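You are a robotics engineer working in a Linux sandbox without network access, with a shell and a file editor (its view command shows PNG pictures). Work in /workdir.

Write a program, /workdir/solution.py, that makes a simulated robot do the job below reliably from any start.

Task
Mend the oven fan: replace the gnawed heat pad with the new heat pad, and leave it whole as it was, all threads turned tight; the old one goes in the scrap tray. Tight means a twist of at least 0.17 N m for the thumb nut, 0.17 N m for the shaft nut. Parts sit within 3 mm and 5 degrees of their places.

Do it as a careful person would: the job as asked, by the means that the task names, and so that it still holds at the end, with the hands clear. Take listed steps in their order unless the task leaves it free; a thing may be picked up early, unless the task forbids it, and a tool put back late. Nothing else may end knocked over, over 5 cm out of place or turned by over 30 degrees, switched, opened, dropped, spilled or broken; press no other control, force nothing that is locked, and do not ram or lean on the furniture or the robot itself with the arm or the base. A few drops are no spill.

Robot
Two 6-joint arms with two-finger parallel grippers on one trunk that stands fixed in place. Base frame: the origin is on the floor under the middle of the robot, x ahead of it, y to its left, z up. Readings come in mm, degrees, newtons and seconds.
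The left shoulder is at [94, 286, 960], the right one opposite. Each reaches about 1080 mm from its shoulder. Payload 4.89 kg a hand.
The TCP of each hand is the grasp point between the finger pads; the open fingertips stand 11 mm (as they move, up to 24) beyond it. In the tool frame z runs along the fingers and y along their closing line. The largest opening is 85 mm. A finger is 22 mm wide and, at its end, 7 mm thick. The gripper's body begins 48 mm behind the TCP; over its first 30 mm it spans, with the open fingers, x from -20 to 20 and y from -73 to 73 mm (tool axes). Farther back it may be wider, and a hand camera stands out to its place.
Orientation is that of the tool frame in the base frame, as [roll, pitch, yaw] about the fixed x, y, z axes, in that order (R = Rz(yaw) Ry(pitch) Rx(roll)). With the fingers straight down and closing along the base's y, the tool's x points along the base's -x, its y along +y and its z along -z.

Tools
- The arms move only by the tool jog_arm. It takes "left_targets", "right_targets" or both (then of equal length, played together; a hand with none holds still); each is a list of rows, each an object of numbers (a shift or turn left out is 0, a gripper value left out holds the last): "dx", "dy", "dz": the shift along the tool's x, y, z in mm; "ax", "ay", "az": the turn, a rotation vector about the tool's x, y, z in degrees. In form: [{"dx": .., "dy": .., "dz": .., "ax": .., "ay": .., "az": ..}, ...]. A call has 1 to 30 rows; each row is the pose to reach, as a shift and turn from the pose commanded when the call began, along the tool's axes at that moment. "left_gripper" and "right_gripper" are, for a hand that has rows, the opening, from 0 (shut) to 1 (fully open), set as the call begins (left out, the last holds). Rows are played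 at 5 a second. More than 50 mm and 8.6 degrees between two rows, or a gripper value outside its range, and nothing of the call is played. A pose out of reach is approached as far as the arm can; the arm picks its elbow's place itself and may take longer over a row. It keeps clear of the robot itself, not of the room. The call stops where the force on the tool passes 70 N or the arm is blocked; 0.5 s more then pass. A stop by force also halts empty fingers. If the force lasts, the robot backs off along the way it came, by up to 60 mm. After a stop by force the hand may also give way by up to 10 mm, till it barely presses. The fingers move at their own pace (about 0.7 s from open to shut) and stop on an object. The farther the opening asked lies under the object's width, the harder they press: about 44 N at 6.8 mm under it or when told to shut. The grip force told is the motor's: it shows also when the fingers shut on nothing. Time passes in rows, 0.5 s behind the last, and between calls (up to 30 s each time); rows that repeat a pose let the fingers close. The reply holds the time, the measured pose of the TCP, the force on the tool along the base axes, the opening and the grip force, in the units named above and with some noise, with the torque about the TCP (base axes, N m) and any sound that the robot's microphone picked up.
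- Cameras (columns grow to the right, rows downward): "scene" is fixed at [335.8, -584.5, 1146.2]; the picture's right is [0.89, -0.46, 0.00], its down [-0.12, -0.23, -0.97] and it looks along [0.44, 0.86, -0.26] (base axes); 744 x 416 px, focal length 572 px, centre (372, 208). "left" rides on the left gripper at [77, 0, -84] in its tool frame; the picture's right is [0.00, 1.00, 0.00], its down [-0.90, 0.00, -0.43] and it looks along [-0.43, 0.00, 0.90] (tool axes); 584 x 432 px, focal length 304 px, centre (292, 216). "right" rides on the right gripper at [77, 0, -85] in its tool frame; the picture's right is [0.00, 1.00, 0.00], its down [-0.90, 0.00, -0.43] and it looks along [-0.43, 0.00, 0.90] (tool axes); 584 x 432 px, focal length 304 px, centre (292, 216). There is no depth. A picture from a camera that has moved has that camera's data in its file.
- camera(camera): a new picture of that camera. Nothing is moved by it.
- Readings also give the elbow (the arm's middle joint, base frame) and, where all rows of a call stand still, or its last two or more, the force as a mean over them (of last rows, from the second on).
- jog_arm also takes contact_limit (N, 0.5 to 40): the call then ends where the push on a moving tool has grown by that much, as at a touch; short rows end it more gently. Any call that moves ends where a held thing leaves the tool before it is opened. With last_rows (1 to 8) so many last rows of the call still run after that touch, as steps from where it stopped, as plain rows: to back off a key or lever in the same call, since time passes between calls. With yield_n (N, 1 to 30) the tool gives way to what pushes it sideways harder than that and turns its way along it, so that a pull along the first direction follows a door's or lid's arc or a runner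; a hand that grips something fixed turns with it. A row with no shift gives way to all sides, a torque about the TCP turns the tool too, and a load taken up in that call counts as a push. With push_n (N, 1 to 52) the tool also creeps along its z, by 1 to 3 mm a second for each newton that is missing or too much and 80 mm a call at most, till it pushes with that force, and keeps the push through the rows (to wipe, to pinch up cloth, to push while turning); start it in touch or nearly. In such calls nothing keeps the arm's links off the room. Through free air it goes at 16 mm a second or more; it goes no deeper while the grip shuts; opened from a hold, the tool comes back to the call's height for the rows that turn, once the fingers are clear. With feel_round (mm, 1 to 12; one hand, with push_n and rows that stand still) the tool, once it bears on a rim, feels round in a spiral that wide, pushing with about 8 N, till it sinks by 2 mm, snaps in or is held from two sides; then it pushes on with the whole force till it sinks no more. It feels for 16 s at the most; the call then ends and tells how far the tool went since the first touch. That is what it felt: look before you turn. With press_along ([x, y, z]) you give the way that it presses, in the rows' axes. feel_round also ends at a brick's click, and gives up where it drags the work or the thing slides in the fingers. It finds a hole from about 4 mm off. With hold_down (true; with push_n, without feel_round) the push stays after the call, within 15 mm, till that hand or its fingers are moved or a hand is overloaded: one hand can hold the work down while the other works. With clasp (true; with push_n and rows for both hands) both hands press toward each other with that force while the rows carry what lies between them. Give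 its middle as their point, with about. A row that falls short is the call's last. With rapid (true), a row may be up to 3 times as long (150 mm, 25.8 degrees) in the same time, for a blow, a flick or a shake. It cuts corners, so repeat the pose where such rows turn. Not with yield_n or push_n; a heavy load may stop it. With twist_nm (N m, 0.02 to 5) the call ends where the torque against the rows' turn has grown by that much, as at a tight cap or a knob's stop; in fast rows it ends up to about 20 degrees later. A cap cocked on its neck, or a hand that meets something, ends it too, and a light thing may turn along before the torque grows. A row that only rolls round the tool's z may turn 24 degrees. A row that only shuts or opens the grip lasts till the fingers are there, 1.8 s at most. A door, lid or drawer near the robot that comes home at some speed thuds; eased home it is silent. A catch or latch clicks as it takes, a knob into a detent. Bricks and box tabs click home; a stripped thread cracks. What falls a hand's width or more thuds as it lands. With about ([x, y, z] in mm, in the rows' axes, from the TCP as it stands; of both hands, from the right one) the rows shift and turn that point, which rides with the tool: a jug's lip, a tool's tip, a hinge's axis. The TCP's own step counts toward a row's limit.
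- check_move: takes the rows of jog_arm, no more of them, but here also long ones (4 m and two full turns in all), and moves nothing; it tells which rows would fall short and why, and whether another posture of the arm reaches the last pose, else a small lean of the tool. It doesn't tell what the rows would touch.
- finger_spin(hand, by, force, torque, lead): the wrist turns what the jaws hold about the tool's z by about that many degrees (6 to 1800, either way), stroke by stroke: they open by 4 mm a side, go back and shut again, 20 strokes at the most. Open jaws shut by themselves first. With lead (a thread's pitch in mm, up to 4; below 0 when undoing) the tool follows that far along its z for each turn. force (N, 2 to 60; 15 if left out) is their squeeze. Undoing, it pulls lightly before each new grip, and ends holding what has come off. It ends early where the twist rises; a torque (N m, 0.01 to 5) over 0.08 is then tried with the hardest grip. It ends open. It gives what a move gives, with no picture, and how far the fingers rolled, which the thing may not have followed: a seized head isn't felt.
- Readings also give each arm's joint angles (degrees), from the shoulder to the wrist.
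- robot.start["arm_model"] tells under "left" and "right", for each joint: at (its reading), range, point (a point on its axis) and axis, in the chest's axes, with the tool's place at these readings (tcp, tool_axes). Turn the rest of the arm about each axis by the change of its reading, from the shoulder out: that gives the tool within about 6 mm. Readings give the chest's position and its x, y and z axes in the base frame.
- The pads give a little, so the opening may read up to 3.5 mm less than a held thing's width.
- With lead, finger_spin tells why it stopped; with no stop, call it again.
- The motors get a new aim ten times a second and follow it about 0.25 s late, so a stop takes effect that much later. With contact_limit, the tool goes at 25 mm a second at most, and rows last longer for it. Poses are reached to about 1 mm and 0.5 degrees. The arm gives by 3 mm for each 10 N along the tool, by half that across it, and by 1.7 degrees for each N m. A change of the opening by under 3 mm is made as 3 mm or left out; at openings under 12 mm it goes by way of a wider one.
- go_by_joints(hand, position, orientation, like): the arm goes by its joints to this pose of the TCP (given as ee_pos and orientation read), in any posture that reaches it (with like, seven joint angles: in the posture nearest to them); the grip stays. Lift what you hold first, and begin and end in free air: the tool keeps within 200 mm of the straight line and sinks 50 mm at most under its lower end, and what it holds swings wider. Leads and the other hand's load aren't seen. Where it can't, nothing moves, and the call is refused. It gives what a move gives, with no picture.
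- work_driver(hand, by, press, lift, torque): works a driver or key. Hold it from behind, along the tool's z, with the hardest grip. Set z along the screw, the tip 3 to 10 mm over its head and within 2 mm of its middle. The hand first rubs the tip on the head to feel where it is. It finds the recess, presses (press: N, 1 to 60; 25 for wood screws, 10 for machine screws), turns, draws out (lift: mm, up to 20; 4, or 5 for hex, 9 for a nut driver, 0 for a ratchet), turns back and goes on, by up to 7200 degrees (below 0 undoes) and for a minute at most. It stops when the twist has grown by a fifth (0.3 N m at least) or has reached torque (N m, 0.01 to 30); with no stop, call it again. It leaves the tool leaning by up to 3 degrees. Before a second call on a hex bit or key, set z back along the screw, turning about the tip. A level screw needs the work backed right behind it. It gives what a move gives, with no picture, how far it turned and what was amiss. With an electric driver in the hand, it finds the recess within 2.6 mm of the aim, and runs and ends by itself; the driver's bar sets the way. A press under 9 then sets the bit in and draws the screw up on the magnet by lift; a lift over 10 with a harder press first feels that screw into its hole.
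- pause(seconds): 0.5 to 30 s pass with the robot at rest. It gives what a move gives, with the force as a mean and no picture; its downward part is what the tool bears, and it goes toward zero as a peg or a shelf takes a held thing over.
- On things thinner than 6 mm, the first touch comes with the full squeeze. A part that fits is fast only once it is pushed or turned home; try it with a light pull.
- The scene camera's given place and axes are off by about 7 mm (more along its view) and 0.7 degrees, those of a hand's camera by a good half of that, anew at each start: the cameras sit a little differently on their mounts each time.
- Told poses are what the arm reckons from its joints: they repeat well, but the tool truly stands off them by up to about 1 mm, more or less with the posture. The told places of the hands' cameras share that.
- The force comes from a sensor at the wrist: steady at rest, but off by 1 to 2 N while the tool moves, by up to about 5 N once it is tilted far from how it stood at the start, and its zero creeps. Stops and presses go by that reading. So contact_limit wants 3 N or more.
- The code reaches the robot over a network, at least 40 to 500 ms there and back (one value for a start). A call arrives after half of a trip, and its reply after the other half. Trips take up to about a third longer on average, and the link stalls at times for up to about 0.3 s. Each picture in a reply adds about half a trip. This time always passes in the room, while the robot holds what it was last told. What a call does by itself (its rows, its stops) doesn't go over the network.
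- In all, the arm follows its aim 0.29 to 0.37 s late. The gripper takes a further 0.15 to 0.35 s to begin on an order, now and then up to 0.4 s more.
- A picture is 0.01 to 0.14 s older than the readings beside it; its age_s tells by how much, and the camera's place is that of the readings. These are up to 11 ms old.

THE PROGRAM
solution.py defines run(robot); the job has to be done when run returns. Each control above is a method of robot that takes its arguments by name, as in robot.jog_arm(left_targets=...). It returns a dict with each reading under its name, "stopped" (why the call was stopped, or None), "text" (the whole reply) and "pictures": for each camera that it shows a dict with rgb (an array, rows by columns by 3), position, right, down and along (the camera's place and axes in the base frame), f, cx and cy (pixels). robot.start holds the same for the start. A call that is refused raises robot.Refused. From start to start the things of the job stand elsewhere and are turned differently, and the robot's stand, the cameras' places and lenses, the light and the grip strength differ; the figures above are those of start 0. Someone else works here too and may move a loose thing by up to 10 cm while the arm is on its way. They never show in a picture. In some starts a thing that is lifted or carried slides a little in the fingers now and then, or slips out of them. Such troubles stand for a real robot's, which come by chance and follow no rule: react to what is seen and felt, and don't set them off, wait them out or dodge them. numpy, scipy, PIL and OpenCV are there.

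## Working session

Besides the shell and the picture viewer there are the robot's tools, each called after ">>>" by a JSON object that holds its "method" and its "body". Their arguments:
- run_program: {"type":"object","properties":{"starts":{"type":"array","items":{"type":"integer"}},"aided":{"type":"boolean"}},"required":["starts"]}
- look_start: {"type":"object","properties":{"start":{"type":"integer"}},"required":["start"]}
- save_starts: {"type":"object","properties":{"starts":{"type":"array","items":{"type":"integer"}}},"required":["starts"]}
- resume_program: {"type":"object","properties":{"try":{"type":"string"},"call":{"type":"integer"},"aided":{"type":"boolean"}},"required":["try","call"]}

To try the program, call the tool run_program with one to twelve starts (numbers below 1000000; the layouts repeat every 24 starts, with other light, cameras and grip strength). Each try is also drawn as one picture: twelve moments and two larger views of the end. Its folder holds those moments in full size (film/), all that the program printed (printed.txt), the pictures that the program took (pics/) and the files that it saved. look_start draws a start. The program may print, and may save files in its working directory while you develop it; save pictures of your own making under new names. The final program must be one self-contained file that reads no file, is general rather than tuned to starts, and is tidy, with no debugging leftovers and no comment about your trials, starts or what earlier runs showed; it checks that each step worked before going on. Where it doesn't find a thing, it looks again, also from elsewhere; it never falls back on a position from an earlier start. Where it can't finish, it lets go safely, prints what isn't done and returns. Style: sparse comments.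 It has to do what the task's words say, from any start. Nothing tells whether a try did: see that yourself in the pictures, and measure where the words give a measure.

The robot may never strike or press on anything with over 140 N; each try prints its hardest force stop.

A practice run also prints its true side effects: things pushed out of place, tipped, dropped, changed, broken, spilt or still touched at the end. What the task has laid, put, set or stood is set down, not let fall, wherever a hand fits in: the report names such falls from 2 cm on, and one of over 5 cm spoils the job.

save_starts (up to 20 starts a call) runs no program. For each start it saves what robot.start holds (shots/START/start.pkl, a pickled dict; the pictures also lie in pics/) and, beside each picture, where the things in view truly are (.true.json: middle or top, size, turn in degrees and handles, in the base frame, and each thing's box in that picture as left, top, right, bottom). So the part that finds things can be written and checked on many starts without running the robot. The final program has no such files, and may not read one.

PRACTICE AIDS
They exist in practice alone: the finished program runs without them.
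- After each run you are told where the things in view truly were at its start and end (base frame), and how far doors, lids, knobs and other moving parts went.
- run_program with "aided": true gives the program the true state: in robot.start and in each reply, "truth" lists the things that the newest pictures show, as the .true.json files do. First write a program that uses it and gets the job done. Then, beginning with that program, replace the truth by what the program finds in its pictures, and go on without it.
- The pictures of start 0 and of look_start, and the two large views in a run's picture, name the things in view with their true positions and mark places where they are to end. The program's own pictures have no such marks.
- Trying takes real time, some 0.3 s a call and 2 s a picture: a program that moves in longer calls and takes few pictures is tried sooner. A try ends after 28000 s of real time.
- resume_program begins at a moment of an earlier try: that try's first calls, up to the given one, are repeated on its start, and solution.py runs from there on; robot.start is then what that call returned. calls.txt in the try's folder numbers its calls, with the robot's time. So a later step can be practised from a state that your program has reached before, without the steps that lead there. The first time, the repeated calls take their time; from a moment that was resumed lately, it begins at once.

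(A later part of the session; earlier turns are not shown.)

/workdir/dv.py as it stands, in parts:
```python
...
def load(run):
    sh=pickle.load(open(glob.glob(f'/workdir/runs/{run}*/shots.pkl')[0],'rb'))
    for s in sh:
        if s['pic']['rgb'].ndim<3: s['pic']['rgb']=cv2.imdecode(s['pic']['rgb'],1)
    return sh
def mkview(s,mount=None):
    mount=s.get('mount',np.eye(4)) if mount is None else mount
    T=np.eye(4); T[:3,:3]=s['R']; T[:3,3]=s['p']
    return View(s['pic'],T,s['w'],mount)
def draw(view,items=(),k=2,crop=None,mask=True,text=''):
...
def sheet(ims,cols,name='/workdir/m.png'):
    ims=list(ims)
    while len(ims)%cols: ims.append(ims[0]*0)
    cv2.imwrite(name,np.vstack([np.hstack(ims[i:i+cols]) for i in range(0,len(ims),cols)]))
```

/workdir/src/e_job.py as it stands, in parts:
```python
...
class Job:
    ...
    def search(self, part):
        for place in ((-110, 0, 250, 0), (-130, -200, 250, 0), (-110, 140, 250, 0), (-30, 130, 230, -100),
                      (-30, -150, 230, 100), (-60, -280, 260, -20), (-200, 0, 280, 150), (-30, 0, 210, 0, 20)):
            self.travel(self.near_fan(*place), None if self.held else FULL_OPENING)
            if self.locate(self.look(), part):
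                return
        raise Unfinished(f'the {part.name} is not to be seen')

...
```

>>> {"method": "run_program", "body": {"starts": [1,2,3,4,5,6,7,9], "aided": true}}

```text
start 1: the program ran to its end; ended at 977 s after 456 calls; force stops 0; side effects: none; picture: runs/019_start1/film.png
truly, at the start (base frame, mm): new heat pad middle [725.0, 221.0, 746.0], turned 113.0 degrees; clamp plate middle [818.0, 297.0, 831.0], turned -90.0 degrees; fan impeller middle [818.0, 297.0, 859.0], turned -90.0 degrees; thumb nut middle [818.0, 245.0, 833.0], turned -90.0 degrees; shaft nut middle [818.0, 297.0, 877.0], turned -90.0 degrees; gnawed heat pad middle [818.0, 297.0, 816.0], turned -90.0 degrees; scrap tray top [780.0, 16.0, 744.0], turned -67.0 degrees
truly, at the end (base frame, mm): new heat pad middle [819.0, 296.0, 816.0], turned 90.0 degrees; clamp plate middle [818.0, 296.0, 831.0], turned -90.0 degrees; fan impeller middle [819.0, 297.0, 859.0], turned -90.0 degrees; thumb nut middle [818.0, 245.0, 833.0], turned -11.0 degrees; shaft nut middle [818.0, 297.0, 877.0], turned -84.0 degrees; gnawed heat pad middle [779.0, 14.0, 750.0], turned -67.0 degrees; scrap tray top [780.0, 16.0, 744.0], turned -67.0 degrees; scrap tray middle [780.0, 16.0, 752.0], turned -67.0 degrees
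The heat pad is replaced and the fan is whole again.

start 2: the program ran to its end; ended at 968 s after 454 calls; force stops 0; side effects: none; picture: runs/019_start2/film.png
truly, at the start (base frame, mm): new heat pad middle [739.0, 176.0, 746.0], turned 160.0 degrees; clamp plate middle [818.0, 297.0, 831.0], turned -90.0 degrees; fan impeller middle [818.0, 297.0, 859.0], turned -90.0 degrees; thumb nut middle [818.0, 245.0, 833.0], turned -90.0 degrees; shaft nut middle [818.0, 297.0, 877.0], turned -90.0 degrees; gnawed heat pad middle [818.0, 297.0, 816.0], turned -90.0 degrees; scrap tray top [917.0, 48.0, 744.0], turned -97.0 degrees
truly, at the end (base frame, mm): new heat pad middle [818.0, 297.0, 816.0], turned 90.0 degrees; clamp plate middle [818.0, 297.0, 831.0], turned -90.0 degrees; fan impeller middle [818.0, 297.0, 859.0], turned -90.0 degrees; thumb nut middle [818.0, 245.0, 833.0], turned 4.0 degrees; shaft nut middle [818.0, 297.0, 877.0], turned -68.0 degrees; gnawed heat pad middle [903.0, 51.0, 750.0], turned -97.0 degrees
The heat pad is replaced and the fan is whole again.

start 3: the program ran to its end; ended at 237 s after 130 calls; force stops 0; side effects: none; picture: runs/019_start3/film.png
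truly, at the start (base frame, mm): new heat pad middle [769.0, -121.0, 746.0], turned 39.0 degrees; clamp plate middle [894.0, -121.0, 831.0], turned -135.0 degrees; fan impeller middle [894.0, -121.0, 859.0], turned -135.0 degrees; thumb nut middle [858.0, -158.0, 833.0], turned -135.0 degrees; shaft nut middle [894.0, -121.0, 877.0], turned -135.0 degrees; gnawed heat pad middle [894.0, -121.0, 816.0], turned -135.0 degrees; scrap tray top [827.0, -271.0, 744.0], turned -163.0 degrees; scrap tray middle [827.0, -271.0, 752.0], turned -163.0 degrees
truly, at the end (base frame, mm): new heat pad middle [769.0, -121.0, 746.0], turned 39.0 degrees; clamp plate middle [894.0, -121.0, 831.0], turned -135.0 degrees; fan impeller middle [894.0, -121.0, 859.0], turned -135.0 degrees; thumb nut middle [858.0, -158.0, 833.0], turned -135.0 degrees; shaft nut middle [834.0, -17.0, 749.0], turned 147.0 degrees; gnawed heat pad middle [894.0, -121.0, 816.0], turned -135.0 degrees; scrap tray top [827.0, -271.0, 744.0], turned -163.0 degrees; scrap tray middle [827.0, -271.0, 752.0], turned -163.0 degrees
Stopped: the impeller could not be picked up. Not done: take off the impeller; measure the studs; take off the thumb nut; take off the thumb nut; take off the clamp plate; put the gnawed pad in the tray; fit the new pad; fit the clamp plate; fit the thumb nut; fit the thumb nut; fit the impeller; fit the shaft nut.

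start 4: the program ran to its end; ended at 539 s after 262 calls; force stops 0; side effects: none; picture: runs/019_start4/film.png
truly, at the start (base frame, mm): new heat pad middle [682.0, 175.0, 746.0], turned 84.0 degrees; clamp plate middle [818.0, 347.0, 831.0], turned -90.0 degrees; fan impeller middle [818.0, 347.0, 859.0], turned -90.0 degrees; thumb nut middle [818.0, 399.0, 833.0], turned -90.0 degrees; thumb nut middle [818.0, 295.0, 833.0], turned -90.0 degrees; shaft nut middle [818.0, 347.0, 877.0], turned -90.0 degrees; gnawed heat pad middle [818.0, 347.0, 816.0], turned -90.0 degrees; scrap tray top [855.0, 86.0, 744.0], turned -117.0 degrees
truly, at the end (base frame, mm): new heat pad middle [818.0, 347.0, 816.0], turned 90.0 degrees; clamp plate middle [711.0, 391.0, 748.0], turned 59.0 degrees; fan impeller middle [914.0, 478.0, 749.0], turned -90.0 degrees; thumb nut middle [759.0, 466.0, 747.0], turned -103.0 degrees; thumb nut middle [902.0, 262.0, 747.0], turned 100.0 degrees; shaft nut middle [939.0, 383.0, 749.0], turned 172.0 degrees; gnawed heat pad middle [853.0, 85.0, 750.0], turned -118.0 degrees; scrap tray top [855.0, 85.0, 744.0], turned -117.0 degrees
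Stopped: the clamp plate could not be picked up. Not done: fit the clamp plate; fit the thumb nut; fit the thumb nut; fit the impeller; fit the shaft nut.

start 5: the program ran to its end; ended at 1130 s after 481 calls; force stops 0; side effects: none; picture: runs/019_start5/film.png
truly, at the start (base frame, mm): new heat pad middle [709.0, 42.0, 746.0], turned 53.0 degrees; clamp plate middle [818.0, 347.0, 831.0], turned -90.0 degrees; fan impeller middle [818.0, 347.0, 859.0], turned -90.0 degrees; thumb nut middle [818.0, 399.0, 833.0], turned -90.0 degrees; thumb nut middle [818.0, 295.0, 833.0], turned -90.0 degrees; shaft nut middle [818.0, 347.0, 877.0], turned -90.0 degrees; gnawed heat pad middle [818.0, 347.0, 816.0], turned -90.0 degrees; scrap tray top [854.0, 130.0, 744.0], turned -85.0 degrees
truly, at the end (base frame, mm): new heat pad middle [818.0, 346.0, 816.0], turned -90.0 degrees; clamp plate middle [819.0, 347.0, 831.0], turned -90.0 degrees; fan impeller middle [818.0, 347.0, 859.0], turned -90.0 degrees; thumb nut middle [818.0, 295.0, 833.0], turned -40.0 degrees; shaft nut middle [818.0, 347.0, 877.0], turned -57.0 degrees; gnawed heat pad middle [853.0, 128.0, 750.0], turned -85.0 degrees; scrap tray top [854.0, 130.0, 744.0], turned -85.0 degrees; scrap tray middle [854.0, 130.0, 752.0], turned -85.0 degrees
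The heat pad is replaced and the fan is whole again.

start 6: the program ran to its end; ended at 1011 s after 503 calls; force stops 0; side effects: none; picture: runs/019_start6/film.png
truly, at the start (base frame, mm): new heat pad middle [727.0, -40.0, 746.0], turned 40.0 degrees; clamp plate middle [818.0, 247.0, 831.0], turned -90.0 degrees; fan impeller middle [818.0, 247.0, 859.0], turned -90.0 degrees; thumb nut middle [818.0, 299.0, 833.0], turned -90.0 degrees; thumb nut middle [818.0, 195.0, 833.0], turned -90.0 degrees; shaft nut middle [818.0, 247.0, 877.0], turned -90.0 degrees; gnawed heat pad middle [818.0, 247.0, 816.0], turned -90.0 degrees; scrap tray top [912.0, 83.0, 744.0], turned -98.0 degrees
truly, at the end (base frame, mm): new heat pad middle [819.0, 246.0, 816.0], turned -90.0 degrees; clamp plate middle [819.0, 247.0, 831.0], turned -90.0 degrees; fan impeller middle [818.0, 247.0, 859.0], turned -90.0 degrees; thumb nut middle [818.0, 195.0, 833.0], turned 96.0 degrees; shaft nut middle [818.0, 247.0, 877.0], turned -64.0 degrees; gnawed heat pad middle [911.0, 82.0, 750.0], turned -98.0 degrees; scrap tray top [912.0, 83.0, 744.0], turned -98.0 degrees
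The heat pad is replaced and the fan is whole again.

start 7: the program ran to its end; ended at 620 s after 296 calls; force stops 0; side effects: fan pad old was dropped, not set down; picture: runs/019_start7/film.png
truly, at the start (base frame, mm): new heat pad middle [768.0, 264.0, 746.0], turned -77.0 degrees; clamp plate middle [868.0, 347.0, 831.0], turned -90.0 degrees; fan impeller middle [868.0, 347.0, 859.0], turned -90.0 degrees; thumb nut middle [868.0, 399.0, 833.0], turned -90.0 degrees; thumb nut middle [868.0, 295.0, 833.0], turned -90.0 degrees; shaft nut middle [868.0, 347.0, 877.0], turned -90.0 degrees; gnawed heat pad middle [868.0, 347.0, 816.0], turned -90.0 degrees; scrap tray top [955.0, 92.0, 744.0], turned -96.0 degrees
truly, at the end (base frame, mm): new heat pad middle [768.0, 264.0, 746.0], turned -77.0 degrees; clamp plate middle [929.0, 562.0, 748.0], turned 0.0 degrees; fan impeller middle [773.0, 479.0, 749.0], turned -90.0 degrees; thumb nut middle [892.0, 489.0, 747.0], turned -151.0 degrees; thumb nut middle [940.0, 237.0, 747.0], turned -3.0 degrees; shaft nut middle [952.0, 442.0, 749.0], turned 169.0 degrees; gnawed heat pad middle [911.0, 314.0, 767.0], turned -93.0 degrees; scrap tray top [955.0, 92.0, 744.0], turned -96.0 degrees
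Stopped: the gnawed pad could not be picked up. Not done: put the gnawed pad in the tray; fit the new pad; fit the clamp plate; fit the thumb nut; fit the thumb nut; fit the impeller; fit the shaft nut.

start 9: the program ran to its end; ended at 1028 s after 464 calls; force stops 0; side effects: none; picture: runs/019_start9/film.png
truly, at the start (base frame, mm): new heat pad middle [800.0, 72.0, 746.0], turned 68.0 degrees; clamp plate middle [918.0, 347.0, 831.0], turned -90.0 degrees; fan impeller middle [918.0, 347.0, 859.0], turned -90.0 degrees; thumb nut middle [918.0, 295.0, 833.0], turned -90.0 degrees; shaft nut middle [918.0, 347.0, 877.0], turned -90.0 degrees; gnawed heat pad middle [918.0, 347.0, 816.0], turned -90.0 degrees; scrap tray top [930.0, 77.0, 744.0], turned -93.0 degrees
truly, at the end (base frame, mm): new heat pad middle [918.0, 347.0, 816.0], turned 90.0 degrees; clamp plate middle [917.0, 347.0, 831.0], turned -90.0 degrees; fan impeller middle [918.0, 347.0, 859.0], turned -90.0 degrees; thumb nut middle [918.0, 295.0, 833.0], turned 0.0 degrees; shaft nut middle [918.0, 347.0, 877.0], turned -85.0 degrees; gnawed heat pad middle [916.0, 76.0, 750.0], turned -93.0 degrees; scrap tray top [927.0, 77.0, 744.0], turned -93.0 degrees; scrap tray middle [927.0, 77.0, 752.0], turned -93.0 degrees
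The heat pad is replaced and the fan is whole again.
```

```bash
cd /workdir; cut -c1-230 runs/019_start3/log.txt | tail -32
```

```text
  166.6 #79       locate view18 impeller -> False <893.3 -121.2 849.1 y45.0 l0.0> T[894.0, -121.0, 859.0] y-135.0 t0 z[850.0, 868.0]
  168.4 #80       search impeller
  170.3 #82         locate view19 impeller -> True <893.4 -121.4 849.1 y44.9 l0.0> T[894.0, -121.0, 859.0] y-135.0 t0 z[850.0, 868.0]
  172.7 #84       locate view20 impeller -> True <893.1 -121.4 849.1 y45.0 l0.0> T[894.0, -121.0, 859.0] y-135.0 t0 z[850.0, 868.0]
  176.1 #86       locate view21 impeller -> True <893.4 -121.4 849.1 y45.0 l0.0> T[894.0, -121.0, 859.0] y-135.0 t0 z[850.0, 868.0]
  179.2 #88       locate view22 impeller -> False <893.4 -121.4 849.1 y45.0 l0.0> T[894.0, -121.0, 859.0] y-135.0 t0 z[850.0, 868.0]
  180.9 #89       search impeller
  182.9 #91         locate view23 impeller -> True <893.4 -121.2 849.1 y44.9 l0.0> T[894.0, -121.0, 859.0] y-135.0 t0 z[850.0, 868.0]
  185.3 #93       locate view24 impeller -> True <893.3 -121.3 849.1 y45.0 l0.0> T[894.0, -121.0, 859.0] y-135.0 t0 z[850.0, 868.0]
  188.7 #95       locate view25 impeller -> True <893.2 -121.4 849.1 y45.0 l0.0> T[894.0, -121.0, 859.0] y-135.0 t0 z[850.0, 868.0]
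  191.8 #97       locate view26 impeller -> False <893.2 -121.4 849.1 y45.0 l0.0> T[894.0, -121.0, 859.0] y-135.0 t0 z[850.0, 868.0]
  193.6 #98       search impeller
  195.5 #100        locate view27 impeller -> True <893.3 -121.4 849.1 y44.9 l0.0> T[894.0, -121.0, 859.0] y-135.0 t0 z[850.0, 868.0]
  197.8 #102      locate view28 impeller -> True <893.1 -121.1 849.1 y45.0 l0.0> T[894.0, -121.0, 859.0] y-135.0 t0 z[850.0, 868.0]
  201.2 #104      locate view29 impeller -> True <893.4 -121.3 849.1 y44.9 l0.0> T[894.0, -121.0, 859.0] y-135.0 t0 z[850.0, 868.0]
  204.3 #106      locate view30 impeller -> False <893.4 -121.3 849.1 y44.9 l0.0> T[894.0, -121.0, 859.0] y-135.0 t0 z[850.0, 868.0]
  206.1 #107      search impeller
  208.0 #109        locate view31 impeller -> True <893.2 -121.6 849.1 y44.9 l0.0> T[894.0, -121.0, 859.0] y-135.0 t0 z[850.0, 868.0]
  210.4 #111      locate view32 impeller -> True <893.1 -121.4 849.1 y44.9 l0.0> T[894.0, -121.0, 859.0] y-135.0 t0 z[850.0, 868.0]
  213.8 #113      locate view33 impeller -> True <893.2 -121.5 849.1 y44.9 l0.0> T[894.0, -121.0, 859.0] y-135.0 t0 z[850.0, 868.0]
  216.9 #115      locate view34 impeller -> False <893.2 -121.5 849.1 y44.9 l0.0> T[894.0, -121.0, 859.0] y-135.0 t0 z[850.0, 868.0]
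  218.8 #116      search impeller
  220.7 #118        locate view35 impeller -> True <893.4 -121.3 849.1 y44.9 l0.0> T[894.0, -121.0, 859.0] y-135.0 t0 z[850.0, 868.0]
  223.3 #120      locate view36 impeller -> True <893.0 -121.4 849.1 y44.9 l0.0> T[894.0, -121.0, 859.0] y-135.0 t0 z[850.0, 868.0]
  226.7 #122      locate view37 impeller -> True <893.3 -121.5 849.1 y45.0 l0.0> T[894.0, -121.0, 859.0] y-135.0 t0 z[850.0, 868.0]
  229.7 #124      locate view38 impeller -> False <893.3 -121.5 849.1 y45.0 l0.0> T[894.0, -121.0, 859.0] y-135.0 t0 z[850.0, 868.0]
  231.6 #125      search impeller
  233.5 #127        locate view39 impeller -> True <893.1 -121.3 849.1 y44.9 l0.0> T[894.0, -121.0, 859.0] y-135.0 t0 z[850.0, 868.0]
  233.5 #127    pick RAISED Unfinished('the impeller could not be picked up')
  233.5 #127  remove RAISED Unfinished('the impeller could not be picked up')
  233.5 #127  withdraw
  237.4 #130  cpu 23
```

```bash
cd /workdir && cut -c1-230 runs/019_start4/log.txt | tail -22; echo; cut -c1-230 runs/019_start7/log.txt | tail -42
```

```text
  466.9 #223    slip_over new pad
  471.1 #225      check_hold -> False [ -0.79  -0.54 -22.8    0.16  -0.16 179.97] <817.7 346.6 891.4 y90.1 l0.1> T[818.0, 347.0, 897.0] y90.0 t0 z[891.0, 904.0]
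  476.5 #226      release 45
  479.1 #229    seat_error new pad -> (0.10 -0.48 0.30) T[818.0, 347.0, 816.0] y90.0 t0 z[810.0, 823.0]
  479.1 #229  refit clamp plate
  479.1 #229    pick clamp plate <817.9 346.2 823.1 y-90.0 l0.0>
  483.7 #231      locate view48 clamp plate -> True <710.8 389.9 740.1 y-121.2 l0.0> T[711.0, 391.0, 748.0] y59.0 t0 z[740.0, 756.0]
  487.7 #233      locate view49 clamp plate -> True <710.9 390.2 740.1 y-121.2 l0.0> T[711.0, 391.0, 748.0] y59.0 t0 z[740.0, 756.0]
  492.4 #236      locate view50 clamp plate -> True <710.7 390.1 740.1 y-121.2 l0.0> T[711.0, 391.0, 748.0] y59.0 t0 z[740.0, 756.0]
  496.4 #238      locate view51 clamp plate -> True <710.8 390.2 740.1 y-121.2 l0.0> T[711.0, 391.0, 748.0] y59.0 t0 z[740.0, 756.0]
  501.0 #241      locate view52 clamp plate -> True <710.9 390.2 740.1 y-121.2 l0.0> T[711.0, 391.0, 748.0] y59.0 t0 z[740.0, 756.0]
  505.0 #243      locate view53 clamp plate -> True <710.7 389.9 740.1 y-121.3 l0.0> T[711.0, 391.0, 748.0] y59.0 t0 z[740.0, 756.0]
  509.5 #246      locate view54 clamp plate -> True <710.9 390.2 740.1 y-121.2 l0.0> T[711.0, 391.0, 748.0] y59.0 t0 z[740.0, 756.0]
  513.5 #248      locate view55 clamp plate -> True <710.9 389.9 740.1 y-121.2 l0.0> T[711.0, 391.0, 748.0] y59.0 t0 z[740.0, 756.0]
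  518.0 #251      locate view56 clamp plate -> True <710.9 389.6 740.1 y-121.3 l0.0> T[711.0, 391.0, 748.0] y59.0 t0 z[740.0, 756.0]
  522.0 #253      locate view57 clamp plate -> True <710.7 390.0 740.1 y-121.2 l0.0> T[711.0, 391.0, 748.0] y59.0 t0 z[740.0, 756.0]
  526.6 #256      locate view58 clamp plate -> True <711.0 390.0 740.1 y-121.3 l0.0> T[711.0, 391.0, 748.0] y59.0 t0 z[740.0, 756.0]
  530.7 #258      locate view59 clamp plate -> True <710.8 389.9 740.1 y-121.2 l0.0> T[711.0, 391.0, 748.0] y59.0 t0 z[740.0, 756.0]
  534.0 #259    pick RAISED Unfinished('the clamp plate could not be picked up')
  534.0 #259  refit RAISED Unfinished('the clamp plate could not be picked up')
  534.0 #259  withdraw
  539.2 #262  cpu 40

  487.9 #227      locate view43 gnawed pad -> True <472.8 369.2 741.4 y-152.1 l0.0> T[911.0, 314.0, 767.0] y-93.0 t90 z[740.0, 794.0]
  487.9 #227    pick gnawed pad
  493.0 #229      locate view44 gnawed pad -> False <472.8 369.2 741.4 y-152.1 l0.0> T[911.0, 314.0, 767.0] y-93.0 t90 z[740.0, 794.0]
  494.9 #230      search gnawed pad
  497.6 #232        locate view45 gnawed pad -> False <472.8 369.2 741.4 y-152.1 l0.0> T[911.0, 314.0, 767.0] y-93.0 t90 z[740.0, 794.0]
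  500.5 #234        locate view46 gnawed pad -> False <472.8 369.2 741.4 y-152.1 l0.0> T[911.0, 314.0, 767.0] y-93.0 t90 z[740.0, 794.0]
  504.2 #236        locate view47 gnawed pad -> False <472.8 369.2 741.4 y-152.1 l0.0> T[911.0, 314.0, 767.0] y-93.0 t90 z[740.0, 794.0]
  508.6 #238        locate view48 gnawed pad -> True <472.4 369.5 741.4 y-152.1 l0.0> T[911.0, 314.0, 767.0] y-93.0 t90 z[740.0, 794.0]
  514.2 #240      locate view49 gnawed pad -> False <472.4 369.5 741.4 y-152.1 l0.0> T[911.0, 314.0, 767.0] y-93.0 t90 z[740.0, 794.0]
  516.2 #241      search gnawed pad
  518.8 #243        locate view50 gnawed pad -> False <472.4 369.5 741.4 y-152.1 l0.0> T[911.0, 314.0, 767.0] y-93.0 t90 z[740.0, 794.0]
  521.8 #245        locate view51 gnawed pad -> False <472.4 369.5 741.4 y-152.1 l0.0> T[911.0, 314.0, 767.0] y-93.0 t90 z[740.0, 794.0]
  525.5 #247        locate view52 gnawed pad -> False <472.4 369.5 741.4 y-152.1 l0.0> T[911.0, 314.0, 767.0] y-93.0 t90 z[740.0, 794.0]
  529.8 #249        locate view53 gnawed pad -> True <466.2 366.0 741.4 y-152.1 l0.0> T[911.0, 314.0, 767.0] y-93.0 t90 z[740.0, 794.0]
  535.2 #251      locate view54 gnawed pad -> False <466.2 366.0 741.4 y-152.1 l0.0> T[911.0, 314.0, 767.0] y-93.0 t90 z[740.0, 794.0]
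  537.1 #252      search gnawed pad
  539.7 #254        locate view55 gnawed pad -> False <466.2 366.0 741.4 y-152.1 l0.0> T[911.0, 314.0, 767.0] y-93.0 t90 z[740.0, 794.0]
  542.6 #256        locate view56 gnawed pad -> False <466.2 366.0 741.4 y-152.1 l0.0> T[911.0, 314.0, 767.0] y-93.0 t90 z[740.0, 794.0]
  546.3 #258        locate view57 gnawed pad -> False <466.2 366.0 741.4 y-152.1 l0.0> T[911.0, 314.0, 767.0] y-93.0 t90 z[740.0, 794.0]
  550.7 #260        locate view58 gnawed pad -> True <466.6 366.7 741.4 y-152.1 l0.0> T[911.0, 314.0, 767.0] y-93.0 t90 z[740.0, 794.0]
  555.9 #262      locate view59 gnawed pad -> False <466.6 366.7 741.4 y-152.1 l0.0> T[911.0, 314.0, 767.0] y-93.0 t90 z[740.0, 794.0]
  557.8 #263      search gnawed pad
  560.5 #265        locate view60 gnawed pad -> False <466.6 366.7 741.4 y-152.1 l0.0> T[911.0, 314.0, 767.0] y-93.0 t90 z[740.0, 794.0]
  563.5 #267        locate view61 gnawed pad -> False <466.6 366.7 741.4 y-152.1 l0.0> T[911.0, 314.0, 767.0] y-93.0 t90 z[740.0, 794.0]
  567.1 #269        locate view62 gnawed pad -> False <466.6 366.7 741.4 y-152.1 l0.0> T[911.0, 314.0, 767.0] y-93.0 t90 z[740.0, 794.0]
  571.5 #271        locate view63 gnawed pad -> True <470.2 368.3 741.4 y-152.1 l0.0> T[911.0, 314.0, 767.0] y-93.0 t90 z[740.0, 794.0]
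  576.8 #273      locate view64 gnawed pad -> False <470.2 368.3 741.4 y-152.1 l0.0> T[911.0, 314.0, 767.0] y-93.0 t90 z[740.0, 794.0]
  578.8 #274      search gnawed pad
  581.3 #276        locate view65 gnawed pad -> False <470.2 368.3 741.4 y-152.1 l0.0> T[911.0, 314.0, 767.0] y-93.0 t90 z[740.0, 794.0]
  584.3 #278        locate view66 gnawed pad -> False <470.2 368.3 741.4 y-152.1 l0.0> T[911.0, 314.0, 767.0] y-93.0 t90 z[740.0, 794.0]
  588.0 #280        locate view67 gnawed pad -> False <470.2 368.3 741.4 y-152.1 l0.0> T[911.0, 314.0, 767.0] y-93.0 t90 z[740.0, 794.0]
  592.4 #282        locate view68 gnawed pad -> True <470.1 368.7 741.4 y-152.1 l0.0> T[911.0, 314.0, 767.0] y-93.0 t90 z[740.0, 794.0]
  597.7 #284      locate view69 gnawed pad -> False <470.1 368.7 741.4 y-152.1 l0.0> T[911.0, 314.0, 767.0] y-93.0 t90 z[740.0, 794.0]
  599.8 #285      search gnawed pad
  602.5 #287        locate view70 gnawed pad -> False <470.1 368.7 741.4 y-152.1 l0.0> T[911.0, 314.0, 767.0] y-93.0 t90 z[740.0, 794.0]
  605.5 #289        locate view71 gnawed pad -> False <470.1 368.7 741.4 y-152.1 l0.0> T[911.0, 314.0, 767.0] y-93.0 t90 z[740.0, 794.0]
  609.1 #291        locate view72 gnawed pad -> False <470.1 368.7 741.4 y-152.1 l0.0> T[911.0, 314.0, 767.0] y-93.0 t90 z[740.0, 794.0]
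  613.4 #293        locate view73 gnawed pad -> True <472.0 368.6 741.4 y-152.1 l0.0> T[911.0, 314.0, 767.0] y-93.0 t90 z[740.0, 794.0]
  613.4 #293    pick RAISED Unfinished('the gnawed pad could not be picked up')
  613.4 #293  remove RAISED Unfinished('the gnawed pad could not be picked up')
  613.4 #293  withdraw
  620.2 #296  cpu 58
```

```bash
cd /workdir && grep -n -B12 -A3 'RAISED Slipped' runs/019_start7/log.txt | cut -c1-230 | head -40; sed -n '/#21[0-9] /p' runs/019_start7/moves.txt | cut -c1-330; echo; sed -n '/#23[3-5] /p' runs/019_start4/moves.txt | cut -c1-400; ls -la --time-style=full-iso runs/019_start*/log.txt
```

```text
66-  442.7 #202      set_down <927.8 563.1 741.4 y0.4 l0.0>
67-  448.3 #204        check_hold -> True [ -0.98  -0.67 -25.09  -0.    -0.15   0.32] <927.3 562.6 779.3 y0.3 l0.4> T[928.0, 562.0, 786.0] y0.0 t0 z[778.0, 795.0]
68-  452.8 #206        release
69-  455.5 #209      locate view35 clamp plate -> True <928.4 562.8 741.4 y0.0 l0.0> T[929.0, 562.0, 748.0] y0.0 t0 z[740.0, 756.0]
70-  455.5 #209  remove gnawed pad
71-  455.5 #209    pick gnawed pad
72-  459.5 #211      locate view36 gnawed pad -> True <867.5 347.4 811.4 y-89.5 l0.0> T[868.0, 347.0, 816.0] y-90.0 t0 z[810.0, 823.0]
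73-  463.7 #213      locate view37 gnawed pad -> True <867.2 347.8 811.4 y-89.4 l0.0> T[868.0, 347.0, 816.0] y-90.0 t0 z[810.0, 823.0]
74-  467.5 #215      locate view38 gnawed pad -> True <867.2 347.8 811.4 y-89.4 l0.0> T[868.0, 347.0, 816.0] y-90.0 t0 z[810.0, 823.0]
75-  469.9 #217      take gnawed pad <866.8 347.7 811.4 y-89.3 l0.0> -> None [  0.01  -0.75 -23.24   0.1    0.2   -0.11] w54.0 T[867.0, 347.0, 817.0] y-90.0 t0 z[810.0, 823.0]
76-  469.9 #217    scrap gnawed pad
77-  472.4 #218         >> stopped in row 9 (left hand): the held thing left the tool; the commanded pose is now the measured one [888.9, 279.3, 926.6] [0.6, -0.1, -0.4] [0.0, 0.06, 0.0] 42.6
78:  474.0 #219    scrap RAISED Slipped('gnawed pad')
79-  474.0 #219    search gnawed pad
80-  477.1 #221      locate view40 gnawed pad -> False <867.2 347.8 811.4 y-89.4 l0.0> T[911.0, 314.0, 767.0] y-93.0 t90 z[740.0, 794.0]
81-  480.0 #223      locate view41 gnawed pad -> False <867.2 347.8 811.4 y-89.4 l0.0> T[911.0, 314.0, 767.0] y-93.0 t90 z[740.0, 794.0]
  459.5 #210 jog_arm n=12 [  61.32 -216.46  -98.68    0.08   -0.08   89.69] {'left_gripper': 0.8705882352941177} [868.9, 346.8, 909.2] [-179.7, -0.2, 90.4] [-0.1, 0.2, 0.0] [-0.04, -0.02, 0.0] 74.5 
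  463.7 #212 jog_arm n=12 [ 0.37 -0.58 50.87 -0.09 -0.06 -0.21] {'contact_limit': 4} [868.0, 347.7, 859.2] [-179.8, -0.2, 90.5] [0.1, 0.2, 0.5] [-0.02, 0.02, 0.0] 74.5 
  467.5 #214 jog_arm n=10 [ 0.3  -0.43 24.17 -0.06 -0.06 -0.05] {'contact_limit': 4} [867.6, 347.8, 834.3] [-179.9, 0.2, 90.8] [0.1, -0.2, 0.4] [0.02, 0.01, 0.01] 74.5 
  469.9 #216 jog_arm n=1 [0. 0. 0. 0. 0. 0.] {'left_gripper': 0.49411764705882355} [867.6, 347.8, 834.6] [-179.9, 0.2, 90.8] [0.2, -0.3, 0.4] [0.04, 0.02, 0.0] 54.0 
  472.4 #218 jog_arm n=20 [-248.23   75.43  -23.67   -7.57   -2.5     5.95] {} [888.9, 279.3, 926.6] [176.8, 1.0, 89.0] [0.6, -0.1, -0.4] [0.0, 0.06, 0.0] 42.6 stopped in row 9 (left hand): the held thing left the tool; the commanded pose is now the measured one
  474.0 #219 jog_arm n=1 [0. 0. 0. 0. 0. 0.] {'left_gripper': 0.8705882352941177} [888.8, 279.4, 926.4] [176.8, 1.1, 89.0] [0.3, -0.2, -0.1] [0.04, 0.02, 0.0] 74.5 

  490.9 #234 jog_arm n=10 [-0.43  0.05 24.02 -0.   -0.03  0.03] {'contact_limit': 4} [710.1, 390.0, 772.0] [-179.9, -0.1, -121.1] [-0.8, -0.4, 0.8] [0.04, -0.1, 0.03] 76.3 stopped in row 8 (left hand): the force on the tool changed by as much as was asked; the commanded pose now lies on the row's line, as far along as the tool got
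  492.4 #235 jog_arm n=4 [ -0.43  -0.74 -67.44  -0.1   -0.1    0.12] {'left_gripper': 0.8941176470588236} [711.5, 389.3, 838.9] [179.7, 0.0, -121.6] [-0.8, -0.5, -0.4] [0.05, -0.1, 0.02] 76.3 
-rw-r--r-- 1 agent agent 14305 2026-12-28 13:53:42.233545006 +0000 runs/019_start1/log.txt
-rw-r--r-- 1 agent agent 14318 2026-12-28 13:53:34.728494047 +0000 runs/019_start2/log.txt
-rw-r--r-- 1 agent agent  5245 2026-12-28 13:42:09.313835461 +0000 runs/019_start3/log.txt
-rw-r--r-- 1 agent agent  9910 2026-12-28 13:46:35.124476349 +0000 runs/019_start4/log.txt
-rw-r--r-- 1 agent agent 15107 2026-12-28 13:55:38.454321323 +0000 runs/019_start5/log.txt
-rw-r--r-- 1 agent agent 14861 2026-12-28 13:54:14.426544352 +0000 runs/019_start6/log.txt
-rw-r--r-- 1 agent agent 11818 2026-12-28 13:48:08.744480298 +0000 runs/019_start7/log.txt
-rw-r--r-- 1 agent agent 14555 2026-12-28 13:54:18.905999986 +0000 runs/019_start9/log.txt
```

```bash
cd /workdir && python - <<'E'
from dv import *
a=load('019_start3'); b=load('019_start4'); c=load('019_start7')
ims=[draw(mkview(s),[],0.9,mask=False,text=t) for s,t in ((a[17],'3:17'),(a[18],'3:18'),(b[49],'4:49'),(c[38],'7:38'),(c[39],'7:39'),(c[40],'7:40'),(c[41],'7:41'),(c[42],'7:42'),(c[43],'7:43'))]
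sheet(ims,3)
E
```

```text
(no output)
```

View /workdir/m.png

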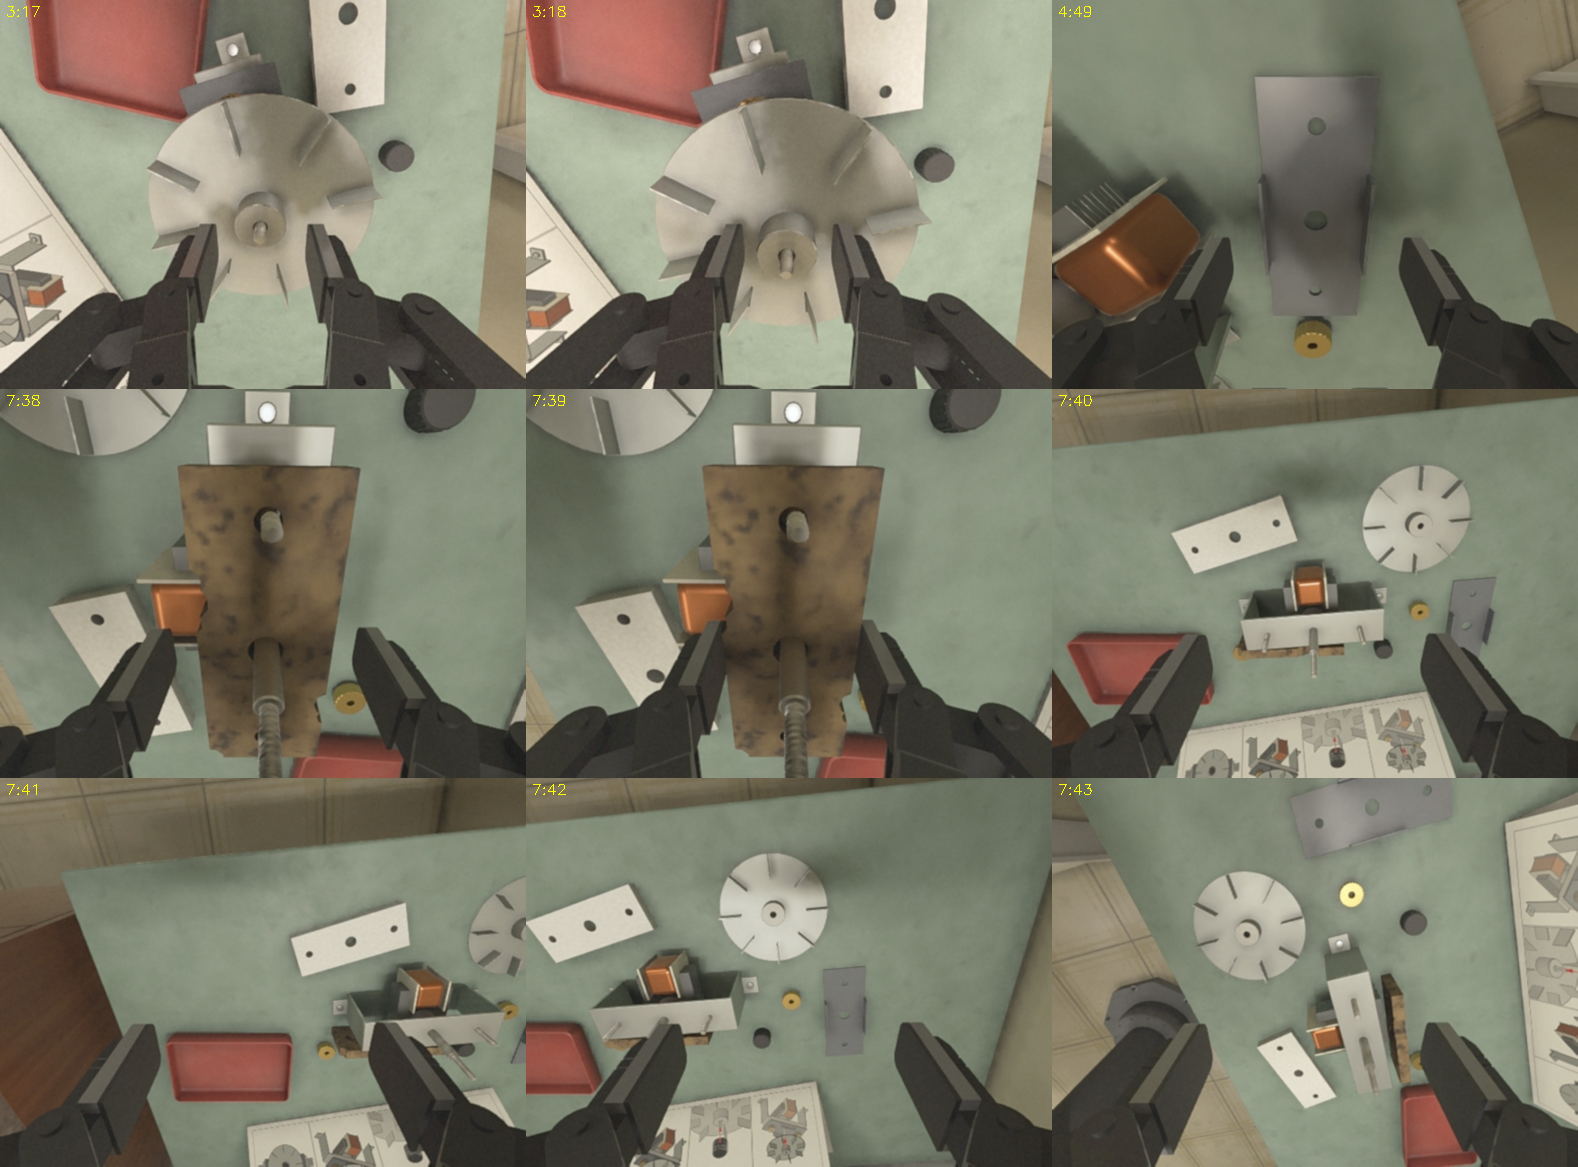

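```bash
cd /workdir && cat > ev.py <<'E'
import re,sys,glob
import numpy as np
# events in logs: slides, moves, slips, stops, tighten peaks
for d in sorted(sum([glob.glob(f'runs/{p}*') for p in sys.argv[1:]],[]),key=lambda s:(s.split('_')[0],int(s.split('start')[-1]))):
    out=[];last=None;prev={}
    for l in open(d+'/log.txt'):
        n=l.split()[1]
        m=re.search(r'take (.+?) <.*?None \[(.*?)\]',l)
        if m: name=m[1]; last=np.array(m[2].split(),float)
        m=re.search(r'check_hold -> (\w+) \[(.*?)\]',l)
        if m and last is not None:
            h=np.array(m[2].split(),float); dd=h-last; last=h
            if np.abs(dd[:3]).max()>1.8 or np.abs(dd[3:5]).max()>2.5: out.append(f'{n} slide {name} {np.round(dd,1)} '+' '.join(re.findall(r' t\d+',l)))
        m=re.search(r'locate view\d+ (.+?) -> (\w+) <(\S+) (\S+)',l)
        if m:
            p=np.array([m[3],m[4]],float)
            if m[2]=='False': out.append(f'{n} unseen {m[1]}')
            elif m[1] in prev and np.hypot(*(p-prev[m[1]]))>5: out.append(f'{n} moved {m[1]} {np.hypot(*(p-prev[m[1]])):.0f}')
            if m[2]=='True': prev[m[1]]=p
        m=re.search(r'take (.+?) <',l)
        if m: prev.pop(m[1],None)
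        if 'RAISED' in l and ('remove' in l or 'refit' in l or 'Slipped' in l) or ('>>' in l and 'torque grew' not in l): out.append(n+' '+' '.join(l.split()[2:])[:110])
        if 'seat_error' in l and ('None' in l or max(abs(float(x)) for x in re.search(r'-> \((.*?)\)',l)[1].split())>1.8): out.append(n+' '+' '.join(l.split()[2:9]))
    pk=[];cur=None
    for l in open(d+'/moves.txt'):
        m=re.search(r'n=3 \[ ?0\. +0\. +0\. +0\. +0\. +[0-9.]+ *\] \{\} .*?\] .*?\] .*?\] \[\S+ \S+ (\S+)\]',l)
        if m: cur=(cur or [])+[float(m[1])]
        elif cur: pk.append(f'{max(cur):.2f}/{len(cur)}'); cur=None
    print(d[5:],'peaks',*pk); 
    for o in out[:14]: print('    ',o)
E
python ev.py 017 019_start1 019_start2 019_start4 019_start5 019_start6 019_start9; python ev.py 019_start7 | head -8
```

```text
017_start0 peaks 0.38/2 0.28/2 0.24/5
     #66 slide shaft nut [ 0.7 -0.5  2.9  0.  -4.4  0. ]  t0
     #68 >> stopped in row 10 (left hand): the force on the tool changed by as much as was asked; the commanded pose no
     #83 >> stopped in row 11 (left hand): the force on the tool changed by as much as was asked; the commanded pose no
     #135 >> stopped in row 11 (left hand): the force on the tool changed by as much as was asked; the commanded pose no
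     #182 >> stopped in row 11 (left hand): the force on the tool changed by as much as was asked; the commanded pose no
     #197 >> stopped in row 10 (left hand): the force on the tool changed by as much as was asked; the commanded pose no
     #214 >> stopped in row 11 (left hand): the force on the tool changed by as much as was asked; the commanded pose no
     #230 >> stopped in row 22 (left hand): the force on the tool changed by as much as was asked; the commanded pose no
     #243 slide clamp plate [ 0.7  0.2 -7.2  0.2 -0.1 -0.1]  t0
     #245 >> stopped in row 20 (left hand): the force on the tool changed by as much as was asked; the commanded pose no
     #260 >> stopped in row 12 (left hand): the force on the tool changed by as much as was asked; the commanded pose no
     #298 >> stops so far: 1, the hardest at 70 N | stopped in row 10 (left hand): the force on the tool passed its limi
     #299 >> stops so far: 1, the hardest at 70 N [818.2, 297.9, 853.7] [-1.1, -0.7, -0.6] [0.09, -0.16, -0.01] 33.3
     #300 >> stops so far: 1, the hardest at 70 N [818.5, 298.3, 853.7] [-1.1, -0.8, -0.9] [0.13, -0.18, -0.03] 24.5
019_start1 peaks 0.35/3 0.32/8 0.34/3
     #180 slide thumb nut-52 [ 1.7  1.2 -0.5  0.  -3.   0. ]  t0  t0
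     #401 slide shaft nut [ 2.2 -0.8 -0.8  0.   0.7  0. ]  t0
019_start2 peaks 0.32/4 0.39/5 0.31/3
     #25 moved scrap tray 11
     #81 slide impeller [ 0.2  0.2 -2.5  0.   0.3  3.2]  t0
     #180 slide thumb nut-52 [-0.8 -0.7  2.2  0.  -0.1  0. ]  t0  t0
019_start4 peaks
     #25 moved scrap tray 45
     #194 >> stopped in row 25 (left hand): the held thing left the tool; the commanded pose is now the measured one [70
     #195 set_down RAISED Slipped('clamp plate')
     #195 park RAISED Slipped('clamp plate')
     #259 refit RAISED Unfinished('the clamp plate could not be picked up')
019_start5 peaks 0.35/10 0.33/5 0.31/2
     #66 slide shaft nut [ 1.1  1.1  1.1  0.  -9.7 -0. ]  t1
     #78 slide shaft nut [ 0.9 -1.2 -0.8  0.  10.8  0. ]  t10
     #248 slide new pad [ 0.1  2.2 -0.1  0.3 -0.  -0.1]  t0
     #279 slide thumb nut-52 [-1.  -0.6  2.8  0.   1.6  0. ]  t0  t0
     #282 >> the left tool went since the first touch: [-2.2, 1.5, -7.1] | stopped in row 2 (left hand): it sank and bea
     #352 >> the left tool went since the first touch: [-0.3, -0.3, -6.5] | stopped in row 2 (left hand): it sank and be
019_start6 peaks 0.33/4 0.36/3 0.28/10
     #66 slide shaft nut [-0.4 -0.9 -0.7  0.   6.   0. ]  t0
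     #202 slide thumb nut-52 [-0.8 -0.7  1.8  0.  -1.2  0. ]  t0  t0
     #259 moved clamp plate 67
     #349 >> the left tool went since the first touch: [-1.4, 0.8, -6.9] | stopped in row 2 (left hand): it sank and bea
     #441 slide shaft nut [-0.1  0.3 -1.9  0.   0.9  0. ]  t0
019_start9 peaks 0.33/8 0.35/6 0.32/4
     #66 slide shaft nut [ 1.9  0.9 -0.9  0.  -0.6  0. ]  t0
     #133 slide thumb nut+52 [ 2.1 -0.3 -0.9  0.  -2.9  0. ]  t0
     #179 slide thumb nut-52 [ 1.9 -0.1  0.2  0.  -1.1  0. ]  t1  t0
     #398 moved shaft nut 55
019_start7 peaks
     #218 >> stopped in row 9 (left hand): the held thing left the tool; the commanded pose is now the measured one [888
     #219 scrap RAISED Slipped('gnawed pad')
     #221 unseen gnawed pad
     #223 unseen gnawed pad
     #225 unseen gnawed pad
     #229 unseen gnawed pad
     #232 unseen gnawed pad
```

```bash
cd /workdir && sed -n '9,32p' runs/019_start5/log.txt | cut -c1-210; grep -B6 -A12 '#194 ' runs/019_start4/log.txt | cut -c1-230 | head -30; grep '#194 ' runs/019_start4/moves.txt | cut -c1-250;  head -8 runs/019_start4/log.txt | cut -c1-200; head -8 runs/019_start2/log.txt | cut -c1-200
```

```text
  124.5 #51       lifts_freely -> False 
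  139.3 #57       lifts_freely -> False 
  152.0 #62       lifts_freely -> True 
  152.0 #63       take shaft nut <819.5 346.2 876.6 y140.3 l0.0> -> None [ -0.18  -0.41 -30.14  -0.1   -0.2   -0.  ] w24.8 T[818.0, 347.0, 886.0] y83.0 t0 z[876.0, 895.0]
  152.0 #63     park shaft nut
  152.0 #63       choose_spot shaft nut -> <903.3 441.9 740.6 y-129.7 l0.0> 
  152.0 #63       set_down <903.3 441.9 740.6 y-129.7 l0.0>
  162.8 #66         check_hold -> True [  0.91   0.67 -29.05  -0.1   -9.88  -0.01] <904.1 440.5 780.3 y-129.7 l9.5> T[903.0, 441.0, 788.0] y173.0 t1 z[779.0, 798.0]
  183.2 #76       choose_spot shaft nut -> <747.3 237.9 740.6 y24.4 l0.0> 
  183.2 #76       set_down <747.3 237.9 740.6 y24.4 l0.0>
  188.9 #78         check_hold -> True [  1.85  -0.48 -29.83  -0.1    0.93  -0.  ] <748.2 237.0 778.1 y24.3 l10.7> T[749.0, 238.0, 787.0] y-33.0 t10 z[775.0, 799.0]
  193.5 #80         release
  196.6 #83       locate view18 shaft nut -> True <747.2 237.4 740.6 y24.4 l0.0> T[746.0, 238.0, 749.0] y-33.0 t0 z[740.0, 759.0]
  196.6 #83   remove impeller
  196.6 #83     pick impeller
  199.7 #85       locate view19 impeller -> True <818.5 345.2 850.6 y-90.3 l0.0> T[818.0, 346.0, 859.0] y-90.0 t0 z[850.0, 868.0]
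  203.7 #87       locate view20 impeller -> True <818.5 345.7 850.6 y-90.3 l0.0> T[818.0, 346.0, 859.0] y-90.0 t0 z[850.0, 868.0]
  207.3 #89       locate view21 impeller -> True <818.7 345.3 850.6 y-90.3 l0.0> T[818.0, 346.0, 859.0] y-90.0 t0 z[850.0, 868.0]
  209.5 #91       take impeller <818.8 345.2 850.6 y-90.3 l0.0> -> None [  0.57  -0.88 -30.07   0.     0.   -90.1 ] w26.7 T[818.0, 346.0, 859.0] y-90.0 t0 z[850.0, 868.0]
  209.5 #91     park impeller
  209.5 #91       choose_spot impeller -> <723.3 477.9 740.6 y-90.3 l0.0> 
  209.5 #91       set_down <723.3 477.9 740.6 y-90.3 l0.0>
  214.3 #93         check_hold -> False [  0.57  -0.88 -30.07   0.     0.   -90.1 ] <723.6 478.1 779.3 y-90.3 l0.0> T[722.0, 479.0, 788.0] y-90.0 t0 z[779.0, 797.0]
  219.5 #95         release
  408.5 #189      locate view31 clamp plate -> True <817.8 346.4 823.1 y-90.0 l0.0> T[818.0, 347.0, 831.0] y-90.0 t0 z[823.0, 839.0]
  412.5 #191      locate view32 clamp plate -> True <817.7 346.4 823.1 y-90.0 l0.0> T[818.0, 347.0, 831.0] y-90.0 t0 z[823.0, 839.0]
  415.1 #193      take clamp plate <817.1 346.5 823.1 y-90.1 l0.0> -> None [ -0.08  -0.24 -24.21   0.4   -0.1    0.04] w56.0 T[817.0, 347.0, 831.0] y-90.0 t0 z[823.0, 839.0]
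  415.1 #193    park clamp plate
  415.1 #193      choose_spot clamp plate -> <685.9 406.2 740.1 y89.9 l0.0> 
  415.1 #193      set_down <685.9 406.2 740.1 y89.9 l0.0>
  420.7 #194           >> stopped in row 25 (left hand): the held thing left the tool; the commanded pose is now the measured one [703.0, 397.8, 925.1] [-0.6, -0.1, 0.4] [0.0, -0.08, 0.03] 44.4
  422.2 #195      set_down RAISED Slipped('clamp plate')
  422.2 #195    park RAISED Slipped('clamp plate')
  422.2 #195    search clamp plate
  424.9 #197      locate view34 clamp plate -> True <711.4 390.3 740.1 y-121.7 l0.0> T[711.0, 391.0, 748.0] y59.0 t0 z[740.0, 756.0]
  424.9 #197  remove gnawed pad
  424.9 #197    pick gnawed pad
  428.8 #199      locate view35 gnawed pad -> True <817.5 346.6 810.1 y-90.1 l0.0> T[818.0, 347.0, 816.0] y-90.0 t0 z[810.0, 823.0]
  433.0 #201      locate view36 gnawed pad -> True <817.2 346.3 810.1 y-90.1 l0.0> T[818.0, 347.0, 816.0] y-90.0 t0 z[810.0, 823.0]
  436.8 #203      locate view37 gnawed pad -> True <817.2 346.1 810.1 y-90.0 l0.0> T[818.0, 347.0, 816.0] y-90.0 t0 z[810.0, 823.0]
  439.3 #205      take gnawed pad <817.1 346.3 810.1 y-90.0 l0.0> -> None [  0.52  -0.39 -23.    -0.    -0.1    0.08] w53.9 T[817.0, 347.0, 817.0] y-90.0 t0 z[810.0, 823.0]
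  439.3 #205    scrap gnawed pad
  443.9 #207      locate view39 scrap tray -> True <852.9 84.3 740.1 y62.6 l0.0> T[855.0, 86.0, 752.0] y-117.0 t0 z[740.0, 765.0]
  420.7 #194 jog_arm n=25 [  54.6  -120.81  -77.53    0.23   -0.67 -164.31] {} [703.0, 397.8, 925.1] [-179.5, 0.0, -113.6] [-0.6, -0.1, 0.4] [0.0, -0.08, 0.03] 44.4 stopped in row 25 (left hand): the held thing left the tool; the commanded pose is no
    0.0 #0    survey
   31.6 #21     calibrate (view1 view2 view3 view4 view5 view6 view7 view8) <819.2 345.6 849.7 y-0.4 l0.0> -> None fan <818.0 346.2 740.1 y-90.0 l0.0> blades -0.01 mount [-1.79  0.86 -1.65  0.31  0.42
   37.6 #23     locate view10 scrap tray -> True <895.5 97.4 740.1 y151.1 l0.0> 
   37.6 #23     locate view10 new pad -> False None T[682.0, 175.0, 746.0] y84.0 t0 z[740.0, 753.0]
   42.0 #25     locate view11 scrap tray -> True <852.7 84.5 740.1 y62.9 l0.0> T[855.0, 86.0, 752.0] y-117.0 t0 z[740.0, 765.0]
   42.0 #25     locate view11 new pad -> True <681.1 174.3 740.1 y84.1 l0.0> T[682.0, 175.0, 746.0] y84.0 t0 z[740.0, 753.0]
   42.0 #25   remove shaft nut
   42.0 #25     unscrew shaft nut
    0.0 #0    survey
   33.6 #21     calibrate (view1 view2 view3 view4 view5 view6 view7 view8) <818.6 296.0 843.9 y0.6 l0.0> -> None fan <817.4 296.8 740.4 y-89.8 l0.0> blades -0.10 mount [-0.39  1.37 -5.85 -0.27  0.22 
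   39.5 #23     locate view10 scrap tray -> True <917.5 37.7 740.4 y85.3 l0.0> 
   39.5 #23     locate view10 new pad -> True <738.3 176.0 740.4 y160.0 l0.0> T[739.0, 176.0, 746.0] y160.0 t0 z[740.0, 753.0]
   43.9 #25     locate view11 scrap tray -> True <914.9 48.8 740.4 y83.4 l0.0> T[917.0, 48.0, 752.0] y-97.0 t0 z[740.0, 765.0]
   43.9 #25     locate view11 new pad -> True <737.5 176.1 740.4 y160.1 l0.0> T[739.0, 176.0, 746.0] y160.0 t0 z[740.0, 753.0]
   43.9 #25   remove shaft nut
   43.9 #25     unscrew shaft nut
```

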